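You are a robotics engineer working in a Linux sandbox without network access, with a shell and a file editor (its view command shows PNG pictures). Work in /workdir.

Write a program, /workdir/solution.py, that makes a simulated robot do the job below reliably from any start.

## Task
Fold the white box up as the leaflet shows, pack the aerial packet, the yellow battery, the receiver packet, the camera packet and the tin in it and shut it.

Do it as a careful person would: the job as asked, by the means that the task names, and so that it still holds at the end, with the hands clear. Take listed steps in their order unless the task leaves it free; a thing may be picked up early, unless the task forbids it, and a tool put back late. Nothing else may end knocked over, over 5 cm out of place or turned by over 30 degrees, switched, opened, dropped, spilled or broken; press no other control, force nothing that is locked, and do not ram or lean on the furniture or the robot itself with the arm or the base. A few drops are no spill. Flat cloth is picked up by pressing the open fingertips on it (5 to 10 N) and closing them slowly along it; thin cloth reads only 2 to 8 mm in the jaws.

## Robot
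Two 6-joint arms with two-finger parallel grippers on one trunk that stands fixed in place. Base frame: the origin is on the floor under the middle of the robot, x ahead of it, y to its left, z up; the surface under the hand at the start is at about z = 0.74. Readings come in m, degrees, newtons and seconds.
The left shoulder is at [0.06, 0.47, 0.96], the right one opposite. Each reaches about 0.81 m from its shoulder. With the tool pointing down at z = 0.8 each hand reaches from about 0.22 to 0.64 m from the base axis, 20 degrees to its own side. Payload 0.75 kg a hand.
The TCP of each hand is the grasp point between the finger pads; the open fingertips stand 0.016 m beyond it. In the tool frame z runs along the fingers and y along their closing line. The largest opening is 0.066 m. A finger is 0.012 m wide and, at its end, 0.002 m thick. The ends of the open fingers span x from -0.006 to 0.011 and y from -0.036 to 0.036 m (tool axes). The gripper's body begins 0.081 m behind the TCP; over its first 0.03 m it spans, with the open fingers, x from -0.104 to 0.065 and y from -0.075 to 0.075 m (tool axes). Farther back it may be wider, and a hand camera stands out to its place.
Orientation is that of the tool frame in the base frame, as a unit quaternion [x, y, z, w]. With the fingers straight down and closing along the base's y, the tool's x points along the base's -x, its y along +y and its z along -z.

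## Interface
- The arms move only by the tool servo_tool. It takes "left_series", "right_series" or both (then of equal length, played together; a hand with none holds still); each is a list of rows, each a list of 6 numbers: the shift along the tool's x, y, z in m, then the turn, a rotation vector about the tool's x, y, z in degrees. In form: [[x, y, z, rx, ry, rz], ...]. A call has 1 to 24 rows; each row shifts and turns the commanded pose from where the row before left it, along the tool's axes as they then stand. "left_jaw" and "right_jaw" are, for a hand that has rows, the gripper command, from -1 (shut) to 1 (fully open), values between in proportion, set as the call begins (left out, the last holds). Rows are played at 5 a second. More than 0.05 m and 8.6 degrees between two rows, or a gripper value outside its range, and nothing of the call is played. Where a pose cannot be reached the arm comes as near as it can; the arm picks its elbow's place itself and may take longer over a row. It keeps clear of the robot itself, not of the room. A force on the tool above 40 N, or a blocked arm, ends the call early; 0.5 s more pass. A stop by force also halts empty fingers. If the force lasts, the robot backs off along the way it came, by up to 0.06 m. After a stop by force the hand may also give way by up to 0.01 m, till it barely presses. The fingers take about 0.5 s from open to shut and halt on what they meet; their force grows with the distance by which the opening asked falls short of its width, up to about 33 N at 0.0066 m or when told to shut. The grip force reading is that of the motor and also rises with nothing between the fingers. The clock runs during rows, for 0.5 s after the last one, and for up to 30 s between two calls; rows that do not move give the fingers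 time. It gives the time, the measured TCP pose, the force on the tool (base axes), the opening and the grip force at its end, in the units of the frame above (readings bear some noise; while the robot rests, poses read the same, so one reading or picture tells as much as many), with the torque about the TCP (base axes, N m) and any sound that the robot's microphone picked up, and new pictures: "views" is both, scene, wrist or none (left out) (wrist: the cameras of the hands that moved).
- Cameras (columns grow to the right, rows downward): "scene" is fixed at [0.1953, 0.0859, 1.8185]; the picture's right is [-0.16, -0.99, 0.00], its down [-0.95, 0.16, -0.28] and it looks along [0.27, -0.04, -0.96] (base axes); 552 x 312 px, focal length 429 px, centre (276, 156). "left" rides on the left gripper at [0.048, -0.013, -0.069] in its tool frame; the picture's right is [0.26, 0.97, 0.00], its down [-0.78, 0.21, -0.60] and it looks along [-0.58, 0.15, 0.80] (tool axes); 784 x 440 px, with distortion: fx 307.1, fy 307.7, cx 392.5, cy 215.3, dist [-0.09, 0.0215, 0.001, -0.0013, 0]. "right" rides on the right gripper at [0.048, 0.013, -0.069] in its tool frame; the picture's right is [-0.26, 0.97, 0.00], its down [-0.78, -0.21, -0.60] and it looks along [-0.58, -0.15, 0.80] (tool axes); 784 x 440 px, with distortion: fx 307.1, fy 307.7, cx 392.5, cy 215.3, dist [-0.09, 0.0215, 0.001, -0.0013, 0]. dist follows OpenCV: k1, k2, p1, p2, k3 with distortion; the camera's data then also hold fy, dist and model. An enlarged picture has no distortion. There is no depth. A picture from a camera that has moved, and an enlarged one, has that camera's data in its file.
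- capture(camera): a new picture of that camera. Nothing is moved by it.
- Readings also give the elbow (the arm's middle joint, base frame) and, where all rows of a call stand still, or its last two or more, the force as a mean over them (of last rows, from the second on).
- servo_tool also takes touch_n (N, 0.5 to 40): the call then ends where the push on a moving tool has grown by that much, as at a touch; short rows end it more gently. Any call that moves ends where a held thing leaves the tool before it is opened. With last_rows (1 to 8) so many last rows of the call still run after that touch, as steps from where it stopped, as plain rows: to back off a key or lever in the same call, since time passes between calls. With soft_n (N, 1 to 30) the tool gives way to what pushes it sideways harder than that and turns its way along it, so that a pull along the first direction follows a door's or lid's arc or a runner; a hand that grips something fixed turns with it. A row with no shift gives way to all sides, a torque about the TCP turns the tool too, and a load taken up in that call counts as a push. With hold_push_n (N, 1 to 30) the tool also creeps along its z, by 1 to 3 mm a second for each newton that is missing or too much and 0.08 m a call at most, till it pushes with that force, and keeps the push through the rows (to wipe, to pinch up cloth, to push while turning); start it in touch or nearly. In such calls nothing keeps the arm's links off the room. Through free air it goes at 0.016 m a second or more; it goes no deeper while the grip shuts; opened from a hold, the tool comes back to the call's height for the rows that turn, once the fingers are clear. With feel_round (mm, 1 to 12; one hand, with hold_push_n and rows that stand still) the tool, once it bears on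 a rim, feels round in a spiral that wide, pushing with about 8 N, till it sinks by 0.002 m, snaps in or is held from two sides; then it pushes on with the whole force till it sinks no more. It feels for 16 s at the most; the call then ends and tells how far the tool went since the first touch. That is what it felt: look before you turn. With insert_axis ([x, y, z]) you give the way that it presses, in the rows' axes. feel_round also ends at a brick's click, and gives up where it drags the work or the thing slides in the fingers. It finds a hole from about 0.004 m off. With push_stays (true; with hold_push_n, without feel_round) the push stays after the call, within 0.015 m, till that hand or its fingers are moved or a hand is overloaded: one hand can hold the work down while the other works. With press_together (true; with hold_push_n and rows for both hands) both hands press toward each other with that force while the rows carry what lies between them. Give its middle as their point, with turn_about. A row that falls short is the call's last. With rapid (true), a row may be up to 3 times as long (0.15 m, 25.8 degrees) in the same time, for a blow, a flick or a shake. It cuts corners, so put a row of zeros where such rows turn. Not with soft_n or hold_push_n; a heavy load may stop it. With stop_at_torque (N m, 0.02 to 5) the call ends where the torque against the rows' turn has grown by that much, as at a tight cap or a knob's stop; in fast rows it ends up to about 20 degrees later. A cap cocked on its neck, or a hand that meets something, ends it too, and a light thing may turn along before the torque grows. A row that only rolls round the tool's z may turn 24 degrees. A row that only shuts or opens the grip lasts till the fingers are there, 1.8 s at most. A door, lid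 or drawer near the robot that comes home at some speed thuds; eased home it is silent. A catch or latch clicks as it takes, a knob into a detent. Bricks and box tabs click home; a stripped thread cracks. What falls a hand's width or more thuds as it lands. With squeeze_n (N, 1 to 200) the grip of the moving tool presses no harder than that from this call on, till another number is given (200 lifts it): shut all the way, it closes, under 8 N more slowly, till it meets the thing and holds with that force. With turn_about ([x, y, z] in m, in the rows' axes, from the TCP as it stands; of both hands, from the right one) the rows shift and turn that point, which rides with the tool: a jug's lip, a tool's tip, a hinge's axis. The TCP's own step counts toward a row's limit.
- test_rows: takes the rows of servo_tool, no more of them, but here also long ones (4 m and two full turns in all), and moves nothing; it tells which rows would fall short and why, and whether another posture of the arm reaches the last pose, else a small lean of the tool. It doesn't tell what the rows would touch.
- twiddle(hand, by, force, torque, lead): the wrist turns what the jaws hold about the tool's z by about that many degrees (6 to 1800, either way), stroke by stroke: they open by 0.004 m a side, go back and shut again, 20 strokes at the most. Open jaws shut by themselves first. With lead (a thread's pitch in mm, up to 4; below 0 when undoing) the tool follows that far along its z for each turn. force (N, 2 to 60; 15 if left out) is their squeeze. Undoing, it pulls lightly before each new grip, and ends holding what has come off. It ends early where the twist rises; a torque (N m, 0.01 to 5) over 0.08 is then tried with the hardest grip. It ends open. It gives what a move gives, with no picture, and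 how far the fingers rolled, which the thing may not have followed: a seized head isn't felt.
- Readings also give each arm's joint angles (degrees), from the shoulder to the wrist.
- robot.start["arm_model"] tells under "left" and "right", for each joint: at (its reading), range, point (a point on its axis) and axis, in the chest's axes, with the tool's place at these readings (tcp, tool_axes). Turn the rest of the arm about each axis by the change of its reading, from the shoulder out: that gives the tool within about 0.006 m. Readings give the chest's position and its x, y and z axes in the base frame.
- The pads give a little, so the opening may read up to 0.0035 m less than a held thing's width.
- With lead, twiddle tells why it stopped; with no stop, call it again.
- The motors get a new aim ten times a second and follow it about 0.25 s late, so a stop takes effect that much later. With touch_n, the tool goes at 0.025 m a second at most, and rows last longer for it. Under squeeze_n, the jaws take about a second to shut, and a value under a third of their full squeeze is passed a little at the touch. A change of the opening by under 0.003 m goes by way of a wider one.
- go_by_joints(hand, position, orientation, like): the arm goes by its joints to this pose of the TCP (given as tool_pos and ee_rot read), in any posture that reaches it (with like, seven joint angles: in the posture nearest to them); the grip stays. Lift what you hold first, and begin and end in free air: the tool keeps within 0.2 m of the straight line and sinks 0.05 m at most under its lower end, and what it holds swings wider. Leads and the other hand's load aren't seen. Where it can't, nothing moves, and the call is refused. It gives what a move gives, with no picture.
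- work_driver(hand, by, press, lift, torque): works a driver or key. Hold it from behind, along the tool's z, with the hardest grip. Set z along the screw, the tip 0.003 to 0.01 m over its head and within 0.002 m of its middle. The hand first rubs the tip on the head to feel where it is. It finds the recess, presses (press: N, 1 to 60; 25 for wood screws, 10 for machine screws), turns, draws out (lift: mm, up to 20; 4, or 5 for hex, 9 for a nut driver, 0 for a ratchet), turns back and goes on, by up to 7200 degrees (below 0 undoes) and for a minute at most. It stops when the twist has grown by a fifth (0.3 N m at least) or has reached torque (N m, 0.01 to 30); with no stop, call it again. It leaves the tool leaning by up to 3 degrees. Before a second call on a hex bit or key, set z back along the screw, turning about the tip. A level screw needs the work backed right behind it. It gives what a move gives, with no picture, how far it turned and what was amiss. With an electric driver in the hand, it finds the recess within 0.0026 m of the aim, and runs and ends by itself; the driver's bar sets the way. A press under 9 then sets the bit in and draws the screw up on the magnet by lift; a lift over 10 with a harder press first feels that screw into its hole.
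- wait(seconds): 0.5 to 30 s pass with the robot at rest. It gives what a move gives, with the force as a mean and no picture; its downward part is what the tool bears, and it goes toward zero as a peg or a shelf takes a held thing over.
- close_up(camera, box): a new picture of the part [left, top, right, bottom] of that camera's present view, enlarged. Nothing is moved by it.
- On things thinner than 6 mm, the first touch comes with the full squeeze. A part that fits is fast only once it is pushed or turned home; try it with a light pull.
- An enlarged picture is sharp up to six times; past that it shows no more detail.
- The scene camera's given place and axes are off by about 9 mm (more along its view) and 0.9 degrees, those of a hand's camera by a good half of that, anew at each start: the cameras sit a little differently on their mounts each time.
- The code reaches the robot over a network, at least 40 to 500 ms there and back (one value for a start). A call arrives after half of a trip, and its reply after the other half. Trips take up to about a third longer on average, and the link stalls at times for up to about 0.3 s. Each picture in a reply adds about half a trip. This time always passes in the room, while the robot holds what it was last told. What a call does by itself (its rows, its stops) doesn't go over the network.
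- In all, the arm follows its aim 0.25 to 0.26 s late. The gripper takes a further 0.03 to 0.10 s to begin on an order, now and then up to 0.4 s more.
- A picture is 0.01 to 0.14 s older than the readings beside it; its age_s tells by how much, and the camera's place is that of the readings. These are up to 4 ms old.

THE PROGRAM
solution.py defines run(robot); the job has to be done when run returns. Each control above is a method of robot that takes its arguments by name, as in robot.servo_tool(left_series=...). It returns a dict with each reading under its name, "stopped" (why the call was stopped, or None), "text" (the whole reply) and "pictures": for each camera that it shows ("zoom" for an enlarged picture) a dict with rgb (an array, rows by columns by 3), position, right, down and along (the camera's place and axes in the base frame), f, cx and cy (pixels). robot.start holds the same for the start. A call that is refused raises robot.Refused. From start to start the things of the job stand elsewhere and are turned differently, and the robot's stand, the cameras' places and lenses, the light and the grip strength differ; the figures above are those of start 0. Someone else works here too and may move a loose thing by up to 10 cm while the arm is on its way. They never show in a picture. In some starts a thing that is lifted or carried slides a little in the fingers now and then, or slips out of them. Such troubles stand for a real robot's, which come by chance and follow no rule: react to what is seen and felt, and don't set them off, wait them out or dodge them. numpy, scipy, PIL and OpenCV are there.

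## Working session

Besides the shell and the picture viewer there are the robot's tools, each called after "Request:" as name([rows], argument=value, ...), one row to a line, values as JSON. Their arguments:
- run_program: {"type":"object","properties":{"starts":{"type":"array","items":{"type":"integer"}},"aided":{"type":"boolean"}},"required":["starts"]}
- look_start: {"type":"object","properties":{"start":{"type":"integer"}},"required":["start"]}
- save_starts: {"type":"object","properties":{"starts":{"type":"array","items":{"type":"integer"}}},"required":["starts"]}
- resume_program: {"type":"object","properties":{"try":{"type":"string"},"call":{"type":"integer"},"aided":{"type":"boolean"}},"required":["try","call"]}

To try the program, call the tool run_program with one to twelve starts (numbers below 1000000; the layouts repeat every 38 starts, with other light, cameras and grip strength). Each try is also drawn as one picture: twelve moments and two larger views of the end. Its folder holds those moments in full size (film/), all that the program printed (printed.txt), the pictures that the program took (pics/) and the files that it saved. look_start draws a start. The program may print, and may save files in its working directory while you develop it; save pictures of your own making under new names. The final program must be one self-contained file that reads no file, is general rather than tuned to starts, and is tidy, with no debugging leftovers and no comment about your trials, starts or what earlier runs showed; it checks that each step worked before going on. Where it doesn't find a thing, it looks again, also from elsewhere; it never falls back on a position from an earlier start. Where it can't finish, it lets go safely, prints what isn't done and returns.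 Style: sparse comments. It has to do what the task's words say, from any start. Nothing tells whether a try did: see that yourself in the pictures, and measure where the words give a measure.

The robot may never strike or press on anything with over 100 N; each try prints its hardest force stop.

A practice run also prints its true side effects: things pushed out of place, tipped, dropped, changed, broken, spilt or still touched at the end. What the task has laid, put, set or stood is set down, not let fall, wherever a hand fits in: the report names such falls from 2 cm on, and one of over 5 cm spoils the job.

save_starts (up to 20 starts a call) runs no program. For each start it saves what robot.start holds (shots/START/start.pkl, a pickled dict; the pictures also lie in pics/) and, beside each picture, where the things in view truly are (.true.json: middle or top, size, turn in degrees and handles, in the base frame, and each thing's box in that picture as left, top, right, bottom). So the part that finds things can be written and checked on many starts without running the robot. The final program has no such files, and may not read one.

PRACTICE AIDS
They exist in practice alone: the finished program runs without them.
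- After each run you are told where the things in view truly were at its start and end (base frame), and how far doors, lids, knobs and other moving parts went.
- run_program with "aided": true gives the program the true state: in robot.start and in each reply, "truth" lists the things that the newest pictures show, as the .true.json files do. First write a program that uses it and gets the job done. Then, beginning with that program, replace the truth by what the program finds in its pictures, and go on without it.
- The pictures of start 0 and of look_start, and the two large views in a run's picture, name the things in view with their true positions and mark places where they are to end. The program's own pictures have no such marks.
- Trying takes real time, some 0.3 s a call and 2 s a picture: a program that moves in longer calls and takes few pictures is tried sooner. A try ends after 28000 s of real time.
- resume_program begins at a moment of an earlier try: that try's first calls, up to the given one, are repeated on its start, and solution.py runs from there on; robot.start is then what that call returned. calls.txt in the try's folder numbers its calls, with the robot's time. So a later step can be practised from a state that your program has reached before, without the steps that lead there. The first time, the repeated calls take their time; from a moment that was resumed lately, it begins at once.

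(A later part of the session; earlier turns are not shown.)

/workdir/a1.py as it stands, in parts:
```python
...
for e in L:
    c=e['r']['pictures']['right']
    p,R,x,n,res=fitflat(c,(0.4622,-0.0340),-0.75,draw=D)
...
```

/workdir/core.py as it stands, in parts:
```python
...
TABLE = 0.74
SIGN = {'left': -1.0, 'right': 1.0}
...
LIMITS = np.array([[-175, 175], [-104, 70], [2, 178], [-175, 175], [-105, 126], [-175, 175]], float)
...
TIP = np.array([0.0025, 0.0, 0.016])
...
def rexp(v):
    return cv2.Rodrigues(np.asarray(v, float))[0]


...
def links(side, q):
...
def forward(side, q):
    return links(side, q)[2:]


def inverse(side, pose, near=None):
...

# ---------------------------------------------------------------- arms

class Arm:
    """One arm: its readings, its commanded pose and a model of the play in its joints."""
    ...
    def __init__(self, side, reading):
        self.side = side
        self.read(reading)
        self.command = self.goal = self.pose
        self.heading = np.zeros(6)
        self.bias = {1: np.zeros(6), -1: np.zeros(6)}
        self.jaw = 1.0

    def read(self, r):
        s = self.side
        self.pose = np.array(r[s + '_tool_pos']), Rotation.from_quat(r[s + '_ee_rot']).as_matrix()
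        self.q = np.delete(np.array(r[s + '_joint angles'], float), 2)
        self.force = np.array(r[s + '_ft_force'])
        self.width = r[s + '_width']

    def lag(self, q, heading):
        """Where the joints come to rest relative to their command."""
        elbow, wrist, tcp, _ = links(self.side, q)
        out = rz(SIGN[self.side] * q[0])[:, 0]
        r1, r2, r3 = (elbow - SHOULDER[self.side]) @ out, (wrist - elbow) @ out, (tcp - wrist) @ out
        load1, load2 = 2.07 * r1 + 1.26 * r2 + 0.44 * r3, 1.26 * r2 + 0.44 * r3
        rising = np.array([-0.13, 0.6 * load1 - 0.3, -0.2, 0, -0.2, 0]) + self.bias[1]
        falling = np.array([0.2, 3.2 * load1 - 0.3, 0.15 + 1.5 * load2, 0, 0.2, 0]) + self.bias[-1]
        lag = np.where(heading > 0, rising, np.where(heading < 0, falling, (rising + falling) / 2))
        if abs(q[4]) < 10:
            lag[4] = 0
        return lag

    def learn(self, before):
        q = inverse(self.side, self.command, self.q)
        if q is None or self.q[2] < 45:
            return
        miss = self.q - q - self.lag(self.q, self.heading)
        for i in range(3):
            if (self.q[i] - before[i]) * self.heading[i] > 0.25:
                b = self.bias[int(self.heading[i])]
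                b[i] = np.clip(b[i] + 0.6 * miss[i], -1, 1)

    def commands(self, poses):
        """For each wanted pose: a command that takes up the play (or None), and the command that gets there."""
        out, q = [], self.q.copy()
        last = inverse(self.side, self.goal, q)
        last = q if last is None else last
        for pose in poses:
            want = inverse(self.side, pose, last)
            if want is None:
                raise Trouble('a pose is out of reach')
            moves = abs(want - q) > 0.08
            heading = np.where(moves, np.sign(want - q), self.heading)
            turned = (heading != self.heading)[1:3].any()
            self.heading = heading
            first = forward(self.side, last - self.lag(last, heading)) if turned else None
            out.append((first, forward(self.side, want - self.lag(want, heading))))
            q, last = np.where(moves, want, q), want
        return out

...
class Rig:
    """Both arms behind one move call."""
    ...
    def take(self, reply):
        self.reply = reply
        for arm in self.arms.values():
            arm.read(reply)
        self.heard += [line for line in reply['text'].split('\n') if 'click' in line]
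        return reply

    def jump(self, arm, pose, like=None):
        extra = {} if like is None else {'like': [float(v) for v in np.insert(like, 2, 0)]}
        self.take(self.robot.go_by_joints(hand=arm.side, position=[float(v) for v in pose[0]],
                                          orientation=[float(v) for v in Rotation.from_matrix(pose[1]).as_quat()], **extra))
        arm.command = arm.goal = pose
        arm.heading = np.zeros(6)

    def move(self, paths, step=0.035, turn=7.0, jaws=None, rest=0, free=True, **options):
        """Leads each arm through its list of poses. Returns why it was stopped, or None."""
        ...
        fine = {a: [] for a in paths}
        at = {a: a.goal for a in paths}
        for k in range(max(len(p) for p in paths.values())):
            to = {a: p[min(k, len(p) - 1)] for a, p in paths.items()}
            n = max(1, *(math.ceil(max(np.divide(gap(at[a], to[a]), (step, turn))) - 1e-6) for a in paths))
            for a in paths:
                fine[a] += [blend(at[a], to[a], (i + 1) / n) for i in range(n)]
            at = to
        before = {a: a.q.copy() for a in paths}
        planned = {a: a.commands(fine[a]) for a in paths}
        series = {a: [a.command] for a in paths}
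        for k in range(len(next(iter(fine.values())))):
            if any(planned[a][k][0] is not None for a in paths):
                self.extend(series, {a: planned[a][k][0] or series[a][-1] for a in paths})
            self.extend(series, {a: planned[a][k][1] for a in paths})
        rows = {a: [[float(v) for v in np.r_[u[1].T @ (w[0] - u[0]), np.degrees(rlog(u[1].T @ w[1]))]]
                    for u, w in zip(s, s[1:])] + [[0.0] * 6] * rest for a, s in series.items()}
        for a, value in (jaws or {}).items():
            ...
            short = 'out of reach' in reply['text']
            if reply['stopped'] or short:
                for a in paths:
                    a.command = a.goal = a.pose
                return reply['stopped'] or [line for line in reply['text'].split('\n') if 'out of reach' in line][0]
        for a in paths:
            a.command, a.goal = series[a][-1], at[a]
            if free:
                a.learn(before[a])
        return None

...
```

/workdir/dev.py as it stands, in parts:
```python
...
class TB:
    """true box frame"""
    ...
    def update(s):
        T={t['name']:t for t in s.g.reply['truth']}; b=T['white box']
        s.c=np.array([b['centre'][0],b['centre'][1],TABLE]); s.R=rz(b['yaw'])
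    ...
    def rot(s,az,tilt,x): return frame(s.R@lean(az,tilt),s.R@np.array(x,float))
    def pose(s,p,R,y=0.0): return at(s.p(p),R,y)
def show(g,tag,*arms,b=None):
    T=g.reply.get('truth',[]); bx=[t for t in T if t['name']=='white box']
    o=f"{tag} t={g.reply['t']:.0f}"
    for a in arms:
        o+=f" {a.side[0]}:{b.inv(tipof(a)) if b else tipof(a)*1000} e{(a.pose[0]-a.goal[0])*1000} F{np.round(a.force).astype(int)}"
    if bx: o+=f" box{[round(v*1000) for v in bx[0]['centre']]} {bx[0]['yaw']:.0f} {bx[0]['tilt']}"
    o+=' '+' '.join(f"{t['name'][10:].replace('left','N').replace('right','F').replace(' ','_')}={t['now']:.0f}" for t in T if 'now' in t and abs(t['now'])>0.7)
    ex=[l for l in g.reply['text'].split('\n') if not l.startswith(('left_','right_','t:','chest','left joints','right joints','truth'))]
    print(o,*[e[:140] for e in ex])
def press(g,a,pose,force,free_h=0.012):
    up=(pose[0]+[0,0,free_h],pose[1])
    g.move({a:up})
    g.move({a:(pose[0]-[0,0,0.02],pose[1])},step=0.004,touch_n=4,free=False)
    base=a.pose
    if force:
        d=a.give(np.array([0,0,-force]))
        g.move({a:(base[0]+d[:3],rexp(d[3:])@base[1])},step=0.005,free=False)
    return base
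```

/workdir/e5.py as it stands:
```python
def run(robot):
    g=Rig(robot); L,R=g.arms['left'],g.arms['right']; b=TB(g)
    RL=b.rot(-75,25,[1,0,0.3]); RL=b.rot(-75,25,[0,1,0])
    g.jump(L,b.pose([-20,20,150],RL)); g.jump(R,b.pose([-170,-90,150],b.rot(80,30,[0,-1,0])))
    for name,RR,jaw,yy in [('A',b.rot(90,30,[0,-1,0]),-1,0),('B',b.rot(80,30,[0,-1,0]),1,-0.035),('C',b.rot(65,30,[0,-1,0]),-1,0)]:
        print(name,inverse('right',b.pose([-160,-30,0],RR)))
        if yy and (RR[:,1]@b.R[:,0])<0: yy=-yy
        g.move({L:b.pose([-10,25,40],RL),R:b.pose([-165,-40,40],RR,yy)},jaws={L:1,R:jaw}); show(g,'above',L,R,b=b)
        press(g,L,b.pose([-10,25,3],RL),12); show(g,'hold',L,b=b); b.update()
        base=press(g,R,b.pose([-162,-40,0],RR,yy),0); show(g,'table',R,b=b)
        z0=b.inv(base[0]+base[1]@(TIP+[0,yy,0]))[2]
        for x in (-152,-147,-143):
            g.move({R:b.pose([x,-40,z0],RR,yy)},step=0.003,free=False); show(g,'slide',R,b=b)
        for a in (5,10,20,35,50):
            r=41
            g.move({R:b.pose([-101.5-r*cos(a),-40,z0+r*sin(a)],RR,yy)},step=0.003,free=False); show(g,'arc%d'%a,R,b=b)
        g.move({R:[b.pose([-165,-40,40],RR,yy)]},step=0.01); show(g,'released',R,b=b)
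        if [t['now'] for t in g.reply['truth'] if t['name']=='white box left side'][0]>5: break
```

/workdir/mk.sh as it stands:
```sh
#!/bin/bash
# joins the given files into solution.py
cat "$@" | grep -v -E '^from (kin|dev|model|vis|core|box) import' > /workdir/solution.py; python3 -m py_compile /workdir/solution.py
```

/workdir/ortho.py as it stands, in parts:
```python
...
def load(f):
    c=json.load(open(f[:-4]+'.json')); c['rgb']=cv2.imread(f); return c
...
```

Request:
run_program(starts=[22], aided=true)

```text
start 22: the program crashed; ended at 0 s after 1 calls; force stops 0; side effects: none; picture: runs/010_start22/film.png
truly, at the start (base frame, m): white box middle [0.426, -0.058, 0.741], turned 3.0 degrees; aerial packet middle [0.44, 0.466, 0.751], turned 49.0 degrees; white box inside top [0.426, -0.056, 0.743], turned 3.0 degrees; yellow battery middle [0.415, -0.302, 0.75], turned 79.0 degrees; receiver packet middle [0.337, 0.324, 0.75], turned -170.0 degrees; camera packet middle [0.58, 0.454, 0.751], turned 113.0 degrees; tin middle [0.341, -0.291, 0.751], turned -51.0 degrees; white box lid flap middle [0.411, 0.244, 0.741], turned to 0.0 degrees (shut 90.0, open 0.0); white box left side middle [0.301, -0.064, 0.741], turned to 0.0 degrees (shut 90.0, open 0.0); white box left front ear middle [0.306, -0.171, 0.741], turned to -0.0 degrees (shut 90.0, open 0.0); white box lid middle [0.416, 0.148, 0.741], turned to 0.0 degrees (shut 90.0, open 0.0); white box front wall middle [0.431, -0.163, 0.741], turned to -0.0 degrees (shut 90.0, open 0.0); white box right lid wing middle [0.531, 0.157, 0.741], turned to 0.0 degrees (shut 90.0, open 0.0); white box wall top middle [0.433, -0.191, 0.741], turned to -0.0 degrees (shut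 90.0, open 0.0); white box left back ear middle [0.295, 0.041, 0.741], turned to 0.0 degrees (shut 90.0, open 0.0); white box inner wall middle [0.434, -0.218, 0.741], turned to -0.0 degrees (shut 90.0, open 0.0)
truly, at the end (base frame, m): white box middle [0.426, -0.058, 0.741], turned 3.0 degrees; aerial packet middle [0.44, 0.466, 0.751], turned 49.0 degrees; white box inside top [0.426, -0.056, 0.743], turned 3.0 degrees; yellow battery middle [0.415, -0.302, 0.75], turned 79.0 degrees; receiver packet middle [0.337, 0.324, 0.75], turned -170.0 degrees; camera packet middle [0.58, 0.454, 0.751], turned 113.0 degrees; tin middle [0.341, -0.291, 0.751], turned -51.0 degrees; white box lid flap middle [0.411, 0.244, 0.741], turned to 0.0 degrees (shut 90.0, open 0.0); white box left side middle [0.301, -0.064, 0.741], turned to 0.0 degrees (shut 90.0, open 0.0); white box left front ear middle [0.306, -0.171, 0.741], turned to -0.0 degrees (shut 90.0, open 0.0); white box lid middle [0.416, 0.148, 0.741], turned to 0.0 degrees (shut 90.0, open 0.0); white box front wall middle [0.431, -0.163, 0.741], turned to -0.0 degrees (shut 90.0, open 0.0); white box right lid wing middle [0.531, 0.157, 0.741], turned to 0.0 degrees (shut 90.0, open 0.0); white box wall top middle [0.433, -0.191, 0.741], turned to -0.0 degrees (shut 90.0, open 0.0); white box left back ear middle [0.295, 0.041, 0.741], turned to 0.0 degrees (shut 90.0, open 0.0); white box inner wall middle [0.434, -0.218, 0.741], turned to -0.0 degrees (shut 90.0, open 0.0)
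truly, parts that move: white box lid flap turns from 90 (shut) to 0 (open) degrees: 0 at the start, 0 to 0 on the way, 0 at the end; white box left side turns from 90 (shut) to 0 (open) degrees: 0 at the start, 0 to 0 on the way, 0 at the end; white box left front ear turns from 90 (shut) to 0 (open) degrees: -0 at the start, -0 to -0 on the way, -0 at the end; white box lid turns from 90 (shut) to 0 (open) degrees: 0 at the start, 0 to 0 on the way, 0 at the end; white box front wall turns from 90 (shut) to 0 (open) degrees: -0 at the start, -0 to -0 on the way, -0 at the end; white box right lid wing turns from 90 (shut) to 0 (open) degrees: 0 at the start, 0 to 0 on the way, 0 at the end; white box wall top turns from 90 (shut) to 0 (open) degrees: -0 at the start, -0 to -0 on the way, -0 at the end; white box left back ear turns from 90 (shut) to 0 (open) degrees: 0 at the start, 0 to 0 on the way, 0 at the end
Traceback (most recent call last):
  File "solution.py", line 288, in run
    g.jump(L,b.pose([-20,20,150],RL)); g.jump(R,b.pose([-170,-90,150],b.rot(80,30,[0,-1,0])))
    ~~~~~~^^^^^^^^^^^^^^^^^^^^^^^^^^^
  File "solution.py", line 204, in jump
    self.take(self.robot.go_by_joints(hand=arm.side, position=[float(v) for v in pose[0]],
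              ~~~~~~~~~~~~~~~~~~~~~~~^^^^^^^^^^^^^^^^^^^^^^^^^^^^^^^^^^^^^^^^^^^^^^^^^^^^^
Refused: it found no way there; nothing moved
```

```bash
cd /workdir; python3 - <<'E'
s=open('core.py').read()
s=s.replace('''# ---------------------------------------------------------------- arms
''','''def hull(side, pose, width):
    """Balls (x, y, z, radius) that cover a hand and its forearm."""
    balls = [(0, y, -0.098, 0.03) for y in (-0.046, 0, 0.046)]
    balls += [(-0.076, 0, -0.105, 0.033), (-0.04, 0, -0.11, 0.026), (0.05, 0.013 * SIGN[side], -0.075, 0.018),
              (0, 0, -0.14, 0.042), (0, 0, -0.2, 0.05)]
    for s in (-1, 1):
        balls += [(0.002, s * (width / 2 + y), z, r) for y, z, r in
                  ((0.001, 0.011, 0.006), (0.002, -0.002, 0.008), (0.004, -0.02, 0.011), (0.007, -0.045, 0.016), (0.009, -0.07, 0.021))]
    balls = np.array(balls)
    balls[:, :3] = balls[:, :3] @ pose[1].T + pose[0]
    q = inverse(side, pose)
    if q is None:
        return balls
    elbow, wrist = links(side, q)[:2]
    return np.vstack([balls] + [np.r_[wrist + t * (elbow - wrist), 0.045] for t in (0.2, 0.4, 0.6)])


def clearance(a, b):
    return (np.linalg.norm(a[:, None, :3] - b[None, :, :3], axis=2) - a[:, None, 3] - b[None, :, 3]).min()


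# ---------------------------------------------------------------- arms
''')
open('core.py','w').write(s)
E
cat > mock.py <<'E'
"""dry run of solution.py on a purely kinematic stand-in: python3 mock.py START [-v]"""
import sys,pickle,json,runpy,io,contextlib
from core import *
class Refused(Exception): pass
class Mock:
    Refused=Refused
    def __init__(s,n):
        s.start=pickle.load(open(f'shots/{n}/start.pkl','rb')); s.T=json.load(open(f'shots/{n}/pics/000_scene.true.json'))['things']; s.start['truth']=s.T
        s.a={h:Arm(h,s.start) for h in SIGN}; s.t=0; s.n=0; s.pics=0
    def rep(s,stopped=None):
        r=dict(s.start); s.n+=1; r['t']=s.t; r['stopped']=stopped; r['text']='t:'
        for h,a in s.a.items():
            r[h+'_tool_pos']=list(a.pose[0]); r[h+'_ee_rot']=list(Rotation.from_matrix(a.pose[1]).as_quat()); r[h+'_joint angles']=list(np.insert(a.q,2,0)); r[h+'_width']=a.width
        return r
    def chk(s,h):
        a=s.a[h]; q=inverse(h,a.pose,a.q); w=[]
        if q is None: w.append('unreachable')
        else:
            if (q<LIMITS[:,0]+2).any() or (q>LIMITS[:,1]-2).any(): w.append(f'limit {q.round()}')
            if abs(q-a.q).max()>35 and s.servo: w.append(f'singular {q.round()}')
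            if q[2]<36: w.append(f'stretched {q[2]:.0f}')
            a.q=q
        B={k:hull(k,x.pose,x.width) for k,x in s.a.items()}; c=clearance(B['left'],B['right'])
        if c<0.008: w.append(f'hands {c*1000:.0f}')
        b=B[h][:8]
        if (b[:,2]-b[:,3]).min()<TABLE+0.003: w.append('table')
        if w and w!=getattr(s,'lastw',None): sys.stderr.write(f'  call {s.n} {h} {w}\n')
        s.lastw=w
    def servo_tool(s,**k):
        s.servo=True; n=0
        for i in range(24):
            for h,a in s.a.items():
                rows=k.get(h+'_series') or []
                if h+'_jaw' in k: a.width=0.033*(k[h+'_jaw']+1)
                if i<len(rows):
                    n=i+1; r=np.array(rows[i]); assert np.linalg.norm(r[:3])<=0.05 and np.linalg.norm(r[3:])<=8.6
                    a.pose=(a.pose[0]+a.pose[1]@r[:3],a.pose[1]@rexp(np.radians(r[3:]))); s.chk(h)
                    if 'touch_n' in k and (a.pose[0]+a.pose[1]@TIP)[2]<TABLE+0.002: s.t+=1+.2*n; return s.rep('touch')
        s.t+=.8+.2*n; s.pics+=k.get('views','none')!='none'
        return s.rep()
    def go_by_joints(s,hand,position,orientation,like=None):
        s.servo=False; a=s.a[hand]; a.pose=(np.array(position),Rotation.from_quat(orientation).as_matrix()); a.q=inverse(hand,a.pose) if inverse(hand,a.pose) is not None else a.q; s.chk(hand); s.t+=2; return s.rep()
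    def wait(s,seconds): s.t+=seconds; return s.rep()
    def capture(s,camera): s.pics+=1; return s.rep()
    def close_up(s,camera,box): s.pics+=1; r=s.rep(); r['pictures']=dict(r['pictures'],zoom=r['pictures'][camera]); return r
m=Mock(int(sys.argv[1])); f=runpy.run_path('solution.py')['run']
with contextlib.redirect_stdout(sys.stdout if '-v' in sys.argv else io.StringIO()): f(m)
print('mock ok: calls',m.n,'time',round(m.t),'pictures',m.pics)
E
python3 - <<'E'
s=open('/workdir/e5.py').read()
s=s.replace("g.jump(L,b.pose([-20,20,150],RL)); g.jump(R,b.pose([-170,-90,150],b.rot(80,30,[0,-1,0])))","g.jump(R,b.pose([-170,-130,150],b.rot(80,30,[0,-1,0]))); g.jump(L,b.pose([-20,40,120],RL))").replace("b.rot(-75,25,[0,1,0])","b.rot(-75,30,[0,1,0])")
open('/workdir/e5.py','w').write(s)
E
./mk.sh core.py dev.py e5.py; python3 mock.py 22 -v | grep -E '^[ABC] |mock'
```

```text
A [  51.5   29.5  122.    75.8   20.  -112.4]
B [  54.1   28.5  124.5   89.2   14.  -126.2]
C [  58.8   27.7  126.5  130.4    6.  -166.8]
mock ok: calls 47 time 78 pictures 0  call 36 right ['singular [  58.   25.  129.  121.    6. -158.]']
```

Request:
run_program(starts=[22], aided=true)

```text
start 22: the program ran to its end; ended at 84 s after 47 calls; force stops 0; side effects: none; picture: runs/011_start22/film.png
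truly, at the start (base frame, m): white box middle [0.426, -0.058, 0.741], turned 3.0 degrees; aerial packet middle [0.44, 0.466, 0.751], turned 49.0 degrees; white box inside top [0.426, -0.056, 0.743], turned 3.0 degrees; yellow battery middle [0.415, -0.302, 0.75], turned 79.0 degrees; receiver packet middle [0.337, 0.324, 0.75], turned -170.0 degrees; camera packet middle [0.58, 0.454, 0.751], turned 113.0 degrees; tin middle [0.341, -0.291, 0.751], turned -51.0 degrees; white box lid flap middle [0.411, 0.244, 0.741], turned to 0.0 degrees (shut 90.0, open 0.0); white box left side middle [0.301, -0.064, 0.741], turned to 0.0 degrees (shut 90.0, open 0.0); white box left front ear middle [0.306, -0.171, 0.741], turned to -0.0 degrees (shut 90.0, open 0.0); white box lid middle [0.416, 0.148, 0.741], turned to 0.0 degrees (shut 90.0, open 0.0); white box front wall middle [0.431, -0.163, 0.741], turned to -0.0 degrees (shut 90.0, open 0.0); white box right lid wing middle [0.531, 0.157, 0.741], turned to 0.0 degrees (shut 90.0, open 0.0); white box wall top middle [0.433, -0.191, 0.741], turned to -0.0 degrees (shut 90.0, open 0.0); white box left back ear middle [0.295, 0.041, 0.741], turned to 0.0 degrees (shut 90.0, open 0.0); white box inner wall middle [0.434, -0.218, 0.741], turned to -0.0 degrees (shut 90.0, open 0.0)
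truly, at the end (base frame, m): white box middle [0.473, -0.048, 0.742], turned 5.0 degrees; aerial packet middle [0.44, 0.466, 0.751], turned 49.0 degrees; white box inside top [0.473, -0.046, 0.743], turned 5.0 degrees; yellow battery middle [0.415, -0.302, 0.75], turned 79.0 degrees; receiver packet middle [0.337, 0.324, 0.75], turned -170.0 degrees; camera packet middle [0.58, 0.454, 0.751], turned 113.0 degrees; tin middle [0.341, -0.291, 0.751], turned -51.0 degrees; white box back wall middle [0.463, 0.057, 0.742], turned to -0.0 degrees (shut 90.0, open 0.0); white box left side middle [0.348, -0.06, 0.742], turned to 0.0 degrees (shut 90.0, open 0.0); white box left front ear middle [0.358, -0.167, 0.742], turned to 0.0 degrees (shut 90.0, open 0.0); white box left back ear middle [0.338, 0.045, 0.742], turned to 0.1 degrees (shut 90.0, open 0.0); white box front wall middle [0.483, -0.153, 0.742], turned to 0.0 degrees (shut 90.0, open 0.0); white box right side middle [0.598, -0.036, 0.742], turned to 0.0 degrees (shut 90.0, open 0.0); white box wall top middle [0.486, -0.181, 0.742], turned to -0.0 degrees (shut 90.0, open 0.0); white box right back ear middle [0.588, 0.069, 0.742], turned to 0.1 degrees (shut 90.0, open 0.0); white box lid middle [0.454, 0.157, 0.741], turned to 0.0 degrees (shut 90.0, open 0.0)
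truly, parts that move: white box lid flap turns from 90 (shut) to 0 (open) degrees: 0 at the start, 0 to 0 on the way, 0 at the end; white box left side turns from 90 (shut) to 0 (open) degrees: 0 at the start, 0 to 0.1 on the way, 0 at the end; white box left front ear turns from 90 (shut) to 0 (open) degrees: -0 at the start, -0 to -0 on the way, 0 at the end; white box lid turns from 90 (shut) to 0 (open) degrees: 0 at the start, 0 to 0 on the way, 0 at the end; white box front wall turns from 90 (shut) to 0 (open) degrees: -0 at the start, -0 to 0.1 on the way, 0 at the end; white box right lid wing turns from 90 (shut) to 0 (open) degrees: 0 at the start, 0 to 0 on the way, 0 at the end; white box wall top turns from 90 (shut) to 0 (open) degrees: -0 at the start, -0 to -0 on the way, -0 at the end; white box left back ear turns from 90 (shut) to 0 (open) degrees: 0 at the start, 0 to 0.1 on the way, 0.1 at the end
.4 -8.  32.4] F[ 0  0 -3] r:[-129.2  -36.5   43.4] e[ 0.8  3.4 -0.2] F[-3 -2  2] box[440, -51, 742] 6 0 
hold t=38 l:[-9.7 25.6 22.9] e[ 1.8 -2.7  8.8] F[ 2 -1  0] box[440, -51, 742] 6 0 
table t=42 r:[-126.7  -39.6    4.1] e[0. 0. 0.] F[0 3 2] box[440, -51, 742] 6 0  stopped in row 6 (right hand): the force on the tool changed by as much as was asked; the commanded pose now lies on the row's line, as far 
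slide t=43 r:[-115.9  -41.4    4.4] e[1.2 0.6 0.1] F[-4 -2  1] box[448, -50, 742] 6 0 
slide t=45 r:[-109.7  -41.5    4.4] e[2.4 0.6 0.1] F[-4 -3  2] box[454, -49, 741] 6 0 
slide t=46 r:[-107.2  -40.8    4.4] e[0.9 1.1 0.1] F[-4 -2  2] box[457, -49, 742] 5 0 
arc5 t=48 r:[-105.3  -41.6   10.9] e[2.2 0.4 3. ] F[ 2  3 -3] box[457, -49, 742] 5 0 
arc10 t=49 r:[-105.9  -39.6   16. ] e[0.9 2.3 4.5] F[ 2  2 -4] box[457, -49, 742] 5 0 
arc20 t=51 r:[-101.4  -40.6   22.6] e[3.5 1.5 4.2] F[ 0  0 -2] box[457, -49, 742] 5 0 
arc35 t=54 r:[-96.5 -38.9  31.9] e[3.2 3.3 4. ] F[ 0  0 -3] box[457, -49, 742] 5 0 
arc50 t=56 r:[-88.9 -40.3  39.9] e[3.9 1.8 4.1] F[ 0  0 -3] box[457, -49, 742] 5 0 
released t=58 r:[-128.3  -40.8   46.2] e[1.7 1.1 2.6] F[ 3  2 -3] box[457, -49, 742] 5 0 
C [  56.3   28.4  124.8  114.7    6.4 -153.3]
above t=59 l:[-4.7 22.3 55.1] e[ 5.2 -1.7 14.8] F[-1  1 -2] r:[-164.7  -39.2   39.8] e[ 0.2  0.7 -0.3] F[ 2  3 -3] box[457, -49, 742] 5 0 
hold t=65 l:[-3.5 16.3  6.8] e[  9.1 -10.   24.5] F[ 5 -5  8] box[457, -48, 741] 5 0 
table t=69 r:[-158.7  -39.3    2.1] e[0. 0. 0.] F[2 4 2] box[456, -48, 741] 5 0  stopped in row 7 (right hand): the force on the tool changed by as much as was asked; the commanded pose now lies on the row's line, as far 
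slide t=70 r:[-156.8  -39.8    1.8] e[-4.7 -0.2 -0.2] F[-10  -8  10] box[457, -47, 741] 6 0 
slide t=72 r:[-152.4  -38.6    1.9] e[-5.4  0.9 -0.1] F[-10  -6   9] box[462, -46, 742] 5 0 
slide t=73 r:[-148.1  -38.     1.8] e[-5.1  1.5 -0.2] F[-10  -7  10] box[466, -46, 742] 5 0 
arc5 t=75 r:[-139.3  -42.     7. ] e[ 3.2 -1.7  1.4] F[ 1  0 -1] box[473, -48, 742] 5 0 
arc10 t=76 r:[-143.7  -40.5    9.5] e[-1.7 -0.7  0.4] F[ 3  3 -3] box[473, -48, 742] 5 0 
arc20 t=78 r:[-136.3  -42.    17. ] e[ 3.9 -1.6  1. ] F[ 0  0 -2] box[473, -48, 742] 5 0 
arc35 t=80 r:[-132.9  -40.9   27.2] e[ 2.3 -0.8  1.6] F[ 0  1 -3] box[473, -48, 742] 5 0 
arc50 t=82 r:[-126.2  -39.8   35.4] e[1.7 0.3 2. ] F[ 0  0 -3] box[473, -48, 742] 5 0 
released t=84 r:[-167.6  -39.3   40.1] e[-2.5  0.5  0.1] F[ 2  3 -2] box[473, -48, 742] 5 0
```

```bash
cd /workdir; sed -i 's/e\[:140\]/e[:330]/' dev.py; head -14 runs/011_start22/printed.txt | cut -c1-330
```

```text
A [  51.5   29.5  122.    75.8   20.  -112.4]
above t=7 l:[-9.8 27.4 38.1] e[ 0.1  2.2 -1.9] F[-3  5  2] r:[-166.2  -43.1   42. ] e[-1.1 -3.1  2. ] F[-2 -3  2] box[426, -58, 741] 3 0 
hold t=12 l:[-12.3  26.5   5.3] e[ 6.7 -9.  24.1] F[ 6 -7  9] box[425, -58, 741] 3 0 
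table t=16 r:[-162.6  -43.7    1.5] e[0. 0. 0.] F[2 2 0] box[424, -57, 741] 3 0  stopped in row 5 (right hand): the force on the tool changed by as much as was asked; the commanded pose now lies on the row's line, as far 
slide t=18 r:[-156.3  -38.2    0.9] e[-4.3  1.5 -0.7] F[-6 -5  6] box[427, -55, 741] 3 0 
slide t=19 r:[-149.6  -37.7    0.9] e[-2.7  2.1 -0.7] F[-4 -2  2] box[433, -52, 741] 4 0 
slide t=20 r:[-143.5  -37.7    1. ] e[-0.7  2.2 -0.6] F[-4 -3  2] box[438, -51, 742] 6 0 
arc5 t=22 r:[-138.9  -35.2    8.6] e[3.1 4.7 3.4] F[ 1  0 -3] box[440, -51, 742] 6 0 
arc10 t=23 r:[-141.5  -37.7   11.2] e[0.2 2.2 2.5] F[ 2  3 -4] box[440, -51, 742] 6 0 
arc20 t=25 r:[-139.4  -36.9   18.3] e[0.3 3.  2.6] F[ 0  0 -3] box[440, -51, 742] 6 0 
arc35 t=27 r:[-134.3  -36.2   29.8] e[0.5 3.6 4.6] F[ 0  0 -3] box[440, -51, 742] 6 0 
arc50 t=29 r:[-125.6  -36.4   37.4] e[2.  3.5 4.3] F[-1  0 -4] box[440, -51, 742] 6 0 
released t=31 r:[-162.5  -39.4   41.6] e[2.4 0.6 1.6] F[ 3  3 -3] box[440, -51, 742] 6 0 
B [  54.3   28.4  124.6   89.6   13.9 -126.5]
```

```bash
cd /workdir; python3 - <<'E'
s=open('core.py').read()
a=s.index("    def learn(self, before):"); b=s.index("    def commands(self")
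s=s[:a]+'''    def anchor(self):
        """After a move through free air the readings tell where the command stands."""
        q = inverse(self.side, self.pose, self.q)
        q = self.q if q is None else q
        self.command = forward(self.side, q - self.lag(q, self.heading))

'''+s[b:]
s=s.replace(" + self.bias[1]","").replace(" + self.bias[-1]","").replace("        self.bias = {1: np.zeros(6), -1: np.zeros(6)}\n","")
s=s.replace("                a.learn(before[a])","                a.anchor()").replace("        before = {a: a.q.copy() for a in paths}\n","")
open('core.py','w').write(s)
s=open('dev.py').read()
s=s[:s.index('def press(')]+'''
def hold(g,a,force,rows=8):
    ax=a.pose[1].T@np.array([0,0,-1.0])
    r=g.take(g.robot.servo_tool(**{a.side+'_series':[[0.0]*6]*rows},hold_push_n=force,push_stays=True,insert_axis=[float(v) for v in ax]))
    a.command=a.goal=a.pose
    return r
def ang(g,name):
    v=[t['now'] for t in g.reply['truth'] if t['name']=='white box '+name]
    return v[0] if v else None
'''
open('dev.py','w').write(s)
E
cat > e5.py <<'E'
def run(robot):
    g=Rig(robot); L,R=g.arms['left'],g.arms['right']; b=TB(g)
    RL=b.rot(-75,30,[0,1,0])
    g.jump(R,b.pose([-170,-130,150],b.rot(80,30,[0,-1,0]))); g.jump(L,b.pose([-20,40,120],RL))
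    g.move({L:b.pose([-10,15,20],RL)},jaws={L:1}); show(g,'above',L,b=b)
    g.move({L:b.pose([-10,15,8],RL)},step=0.01); show(g,'above',L,b=b)
    hold(g,L,25,15); show(g,'hold',L,b=b); print(L.q)
    for name,RR,jaw,yy in [('A',b.rot(90,30,[0,-1,0]),-1,0),('B',b.rot(80,30,[0,-1,0]),1,-0.035)]:
        b.update()
        if yy and (RR[:,1]@b.R[:,0])<0: yy=-yy
        g.move({R:b.pose([-160,-40,25],RR,yy)},jaws={R:jaw}); show(g,name,R,b=b)
        g.move({R:b.pose([-160,-40,8],RR,yy)},step=0.01); show(g,'low',R,b=b)
        g.move({R:b.pose([-160,-40,0],RR,yy)},step=0.003,free=False); show(g,'table',R,b=b)
        z0=0
        for x in (-152,-147,-142):
            g.move({R:b.pose([x,-40,z0],RR,yy)},step=0.003,free=False); show(g,'slide',R,b=b)
        for x,z in ((-141,1.5),(-140,3),(-139,5),(-137,9),(-134,15),(-128,24)):
            g.move({R:b.pose([x,-40,z],RR,yy)},step=0.002,free=False); show(g,'up',R,b=b)
        g.move({R:[b.pose([-165,-40,40],RR,yy)]},step=0.01); show(g,'released',R,L,b=b)
        if ang(g,'left side')>5: break
E
./mk.sh core.py dev.py e5.py; python3 mock.py 22
```

```text
mock ok: calls 31 time 52 pictures 0
```

Request:
run_program(starts=[22], aided=true)

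```text
start 22: the program ran to its end; ended at 57 s after 31 calls; force stops 1, the hardest at 40 N; side effects: spares box is still touched; picture: runs/012_start22/film.png
truly, at the start (base frame, m): white box middle [0.426, -0.058, 0.741], turned 3.0 degrees; aerial packet middle [0.44, 0.466, 0.751], turned 49.0 degrees; white box inside top [0.426, -0.056, 0.743], turned 3.0 degrees; yellow battery middle [0.415, -0.302, 0.75], turned 79.0 degrees; receiver packet middle [0.337, 0.324, 0.75], turned -170.0 degrees; camera packet middle [0.58, 0.454, 0.751], turned 113.0 degrees; tin middle [0.341, -0.291, 0.751], turned -51.0 degrees; white box lid flap middle [0.411, 0.244, 0.741], turned to 0.0 degrees (shut 90.0, open 0.0); white box left side middle [0.301, -0.064, 0.741], turned to 0.0 degrees (shut 90.0, open 0.0); white box left front ear middle [0.306, -0.171, 0.741], turned to -0.0 degrees (shut 90.0, open 0.0); white box lid middle [0.416, 0.148, 0.741], turned to 0.0 degrees (shut 90.0, open 0.0); white box front wall middle [0.431, -0.163, 0.741], turned to -0.0 degrees (shut 90.0, open 0.0); white box right lid wing middle [0.531, 0.157, 0.741], turned to 0.0 degrees (shut 90.0, open 0.0); white box wall top middle [0.433, -0.191, 0.741], turned to -0.0 degrees (shut 90.0, open 0.0); white box left back ear middle [0.295, 0.041, 0.741], turned to 0.0 degrees (shut 90.0, open 0.0); white box inner wall middle [0.434, -0.218, 0.741], turned to -0.0 degrees (shut 90.0, open 0.0)
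truly, at the end (base frame, m): white box middle [0.458, -0.07, 0.741], turned 7.0 degrees; aerial packet middle [0.44, 0.466, 0.751], turned 49.0 degrees; white box inside top [0.458, -0.068, 0.743], turned 7.0 degrees; yellow battery middle [0.415, -0.302, 0.75], turned 79.0 degrees; receiver packet middle [0.337, 0.324, 0.75], turned -170.0 degrees; camera packet middle [0.58, 0.454, 0.751], turned 113.0 degrees; white box left side middle [0.333, -0.086, 0.742], turned to 0.0 degrees (shut 90.0, open 0.0); white box left front ear middle [0.347, -0.193, 0.742], turned to 0.4 degrees (shut 90.0, open 0.0); white box back wall middle [0.444, 0.035, 0.741], turned to 0.0 degrees (shut 90.0, open 0.0); white box left back ear middle [0.32, 0.018, 0.742], turned to 0.4 degrees (shut 90.0, open 0.0); white box front wall middle [0.472, -0.175, 0.742], turned to 0.2 degrees (shut 90.0, open 0.0); white box right side middle [0.583, -0.054, 0.742], turned to 0.1 degrees (shut 90.0, open 0.0); white box wall top middle [0.475, -0.202, 0.742], turned to 0.0 degrees (shut 90.0, open 0.0); white box right back ear middle [0.569, 0.05, 0.742], turned to 0.3 degrees (shut 90.0, open 0.0); white box lid middle [0.431, 0.134, 0.741], turned to -0.0 degrees (shut 90.0, open 0.0); white box inner wall middle [0.479, -0.229, 0.742], turned to -0.0 degrees (shut 90.0, open 0.0)
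truly, parts that move: white box lid flap turns from 90 (shut) to 0 (open) degrees: 0 at the start, 0 to 0 on the way, 0 at the end; white box left side turns from 90 (shut) to 0 (open) degrees: 0 at the start, 0 to 0.1 on the way, 0 at the end; white box left front ear turns from 90 (shut) to 0 (open) degrees: -0 at the start, -0 to 0.4 on the way, 0.4 at the end; white box lid turns from 90 (shut) to 0 (open) degrees: 0 at the start, -0.1 to 0 on the way, -0 at the end; white box front wall turns from 90 (shut) to 0 (open) degrees: -0 at the start, -0 to 0.2 on the way, 0.2 at the end; white box right lid wing turns from 90 (shut) to 0 (open) degrees: 0 at the start, 0 to 0 on the way, 0 at the end; white box wall top turns from 90 (shut) to 0 (open) degrees: -0 at the start, -0 to -0 on the way, 0 at the end; white box left back ear turns from 90 (shut) to 0 (open) degrees: 0 at the start, 0 to 0.4 on the way, 0.4 at the end
0 N stopped in row 1 (left hand): the force on the tool passed its limit at 40 N (the readings are from after the stop); the commanded pose is now the measured one
up t=27 r:[-140.1  -37.8    8. ] e[-1.2  2.   3. ] F[ 1  0 -2] box[443, -71, 741] 5 0  stops so far: 1, the hardest at 40 N
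up t=29 r:[-138.   -38.7   12.3] e[-1.   1.2  3.3] F[ 0  0 -4] box[443, -72, 741] 5 0  stops so far: 1, the hardest at 40 N
up t=31 r:[-134.8  -39.9   17.5] e[-0.7 -0.   2.5] F[-1  0 -4] box[443, -72, 741] 5 0  stops so far: 1, the hardest at 40 N
up t=34 r:[-128.4  -38.9   27.4] e[-0.5  1.   3.4] F[-1  1 -3] box[443, -72, 741] 5 0  stops so far: 1, the hardest at 40 N
released t=36 r:[-165.1  -40.2   43. ] e[-0.1 -0.3  3. ] F[ 2  3 -3] l:[-4.9 11.7  8.3] e[5.9 0.1 1.4] F[1 0 0] box[443, -72, 741] 5 0  stops so far: 1, the hardest at 40 N
B t=37 r:[-123.4  -40.2   32.4] e[1.7 1.  3.8] F[-3 -2  2] box[443, -72, 741] 5 0  stops so far: 1, the hardest at 40 N
low t=39 r:[-127.1  -40.2   10.1] e[-2.1  0.9 -1.4] F[-1 -2  2] box[443, -72, 741] 5 0  stops so far: 1, the hardest at 40 N
table t=40 r:[-124.4  -40.6    5.2] e[0.7 0.6 1.7] F[-1 -2  3] box[443, -72, 741] 5 0  stops so far: 1, the hardest at 40 N
slide t=42 r:[-119.3  -40.     4.1] e[-2.2  1.   0.6] F[-5 -3  3] box[447, -70, 741] 6 0  stops so far: 1, the hardest at 40 N
slide t=43 r:[-115.   -40.4    4.3] e[-2.8  0.6  0.8] F[-5 -2  3] box[451, -70, 742] 7 0  stops so far: 1, the hardest at 40 N
slide t=45 r:[-109.6  -41.4    4. ] e[-2.3 -0.3  0.5] F[-4 -2  2] box[456, -70, 741] 7 0  stops so far: 1, the hardest at 40 N
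up t=46 r:[-108.7  -41.3    4.1] e[-2.5 -0.2 -0.9] F[-5 -2  2] box[456, -70, 741] 7 0  stops so far: 1, the hardest at 40 N
up t=47 r:[-108.   -41.8    4. ] e[-2.7 -0.8 -2.5] F[-4 -2  1] box[457, -70, 741] 7 0  stops so far: 1, the hardest at 40 N
up t=49 r:[-107.3  -41.9    5.6] e[-2.8 -0.9 -2.9] F[-1  0 -3] box[457, -70, 741] 7 0  stops so far: 1, the hardest at 40 N
up t=50 r:[-102.3  -43.5   10. ] e[ 0.2 -2.3 -2.5] F[-1  0 -2] box[458, -70, 742] 7 0  stops so far: 1, the hardest at 40 N
up t=52 r:[-99.6 -42.3  16.5] e[-0.3 -1.1 -2. ] F[ 2  1 -2] box[458, -70, 741] 7 0  stops so far: 1, the hardest at 40 N
up t=54 r:[-93.9 -42.3  24.8] e[-0.5 -1.  -2.7] F[-1  0 -3] box[458, -70, 741] 7 0  stops so far: 1, the hardest at 40 N
released t=56 r:[-131.4  -42.7   42.9] e[-1.  -1.5 -0.6] F[ 4  2 -3] l:[-13.7  11.8   8.3] e[ 5.  -0.6  1.4] F[1 0 0] box[458, -70, 741] 7 0  stops so far: 1, the hardest at 40 N
```

```bash
cd /workdir; sed -i "s/'right joints','truth')/'right joints','truth','stops so far')/" dev.py; head -13 runs/012_start22/printed.txt | cut -c1-400
```

```text
above t=6 l:[-8.8 18.5 18.3] e[ 1.1  3.4 -1.7] F[-3  5  2] box[426, -58, 741] 3 0 
above t=8 l:[-10.2  11.9   9.7] e[-0.2 -3.1  1.6] F[-1  3  2] box[426, -58, 741] 3 0 
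hold t=12 l:[-2.9 -2.6  6.8] e[0. 0. 0.] F[-8 12 26] box[435, -72, 741] 4 0 
[ 52.3  53.7  69.   23.3  26.6 -54.2]
A t=14 r:[-161.5  -40.    24.7] e[-1.5 -0.  -0.3] F[-1 -2  2] box[435, -73, 741] 4 0 
low t=15 r:[-158.9  -40.2    7.8] e[ 1.1 -0.1 -0.2] F[-1 -2  3] box[435, -73, 741] 4 0 
table t=17 r:[-159.4  -40.6    1. ] e[ 0.6 -0.6  1. ] F[-5 -5  7] box[435, -73, 741] 4 0 
slide t=19 r:[-158.3  -40.2    0.6] e[-6.1 -0.8  0.6] F[-11  -9  12] box[436, -73, 741] 4 0 
slide t=20 r:[-158.1  -40.3    0.5] e[-10.7  -1.1   0.5] F[-17 -14  19] box[436, -73, 741] 4 0 
slide t=22 r:[-157.4  -40.3    0.7] e[-14.8  -1.5   0.7] F[-23 -18  22] box[436, -74, 741] 3 0 
up t=23 r:[-156.8  -40.     0.7] e[-15.1  -1.1  -0.8] F[-21 -16  21] box[437, -74, 741] 3 0 
up t=24 r:[-152.8  -39.7    0.8] e[0. 0. 0.] F[3 2 1] box[442, -72, 741] 4 0  stops so far: 1, the hardest at 40 N stopped in row 1 (left hand): the force on the tool passed its limit at 40 N (the readings are from after the stop); the commanded pose is now the measured one
up t=27 r:[-140.1  -37.8    8. ] e[-1.2  2.   3. ] F[ 1  0 -2] box[443, -71, 741] 5 0  stops so far: 1, the hardest at 40 N
```

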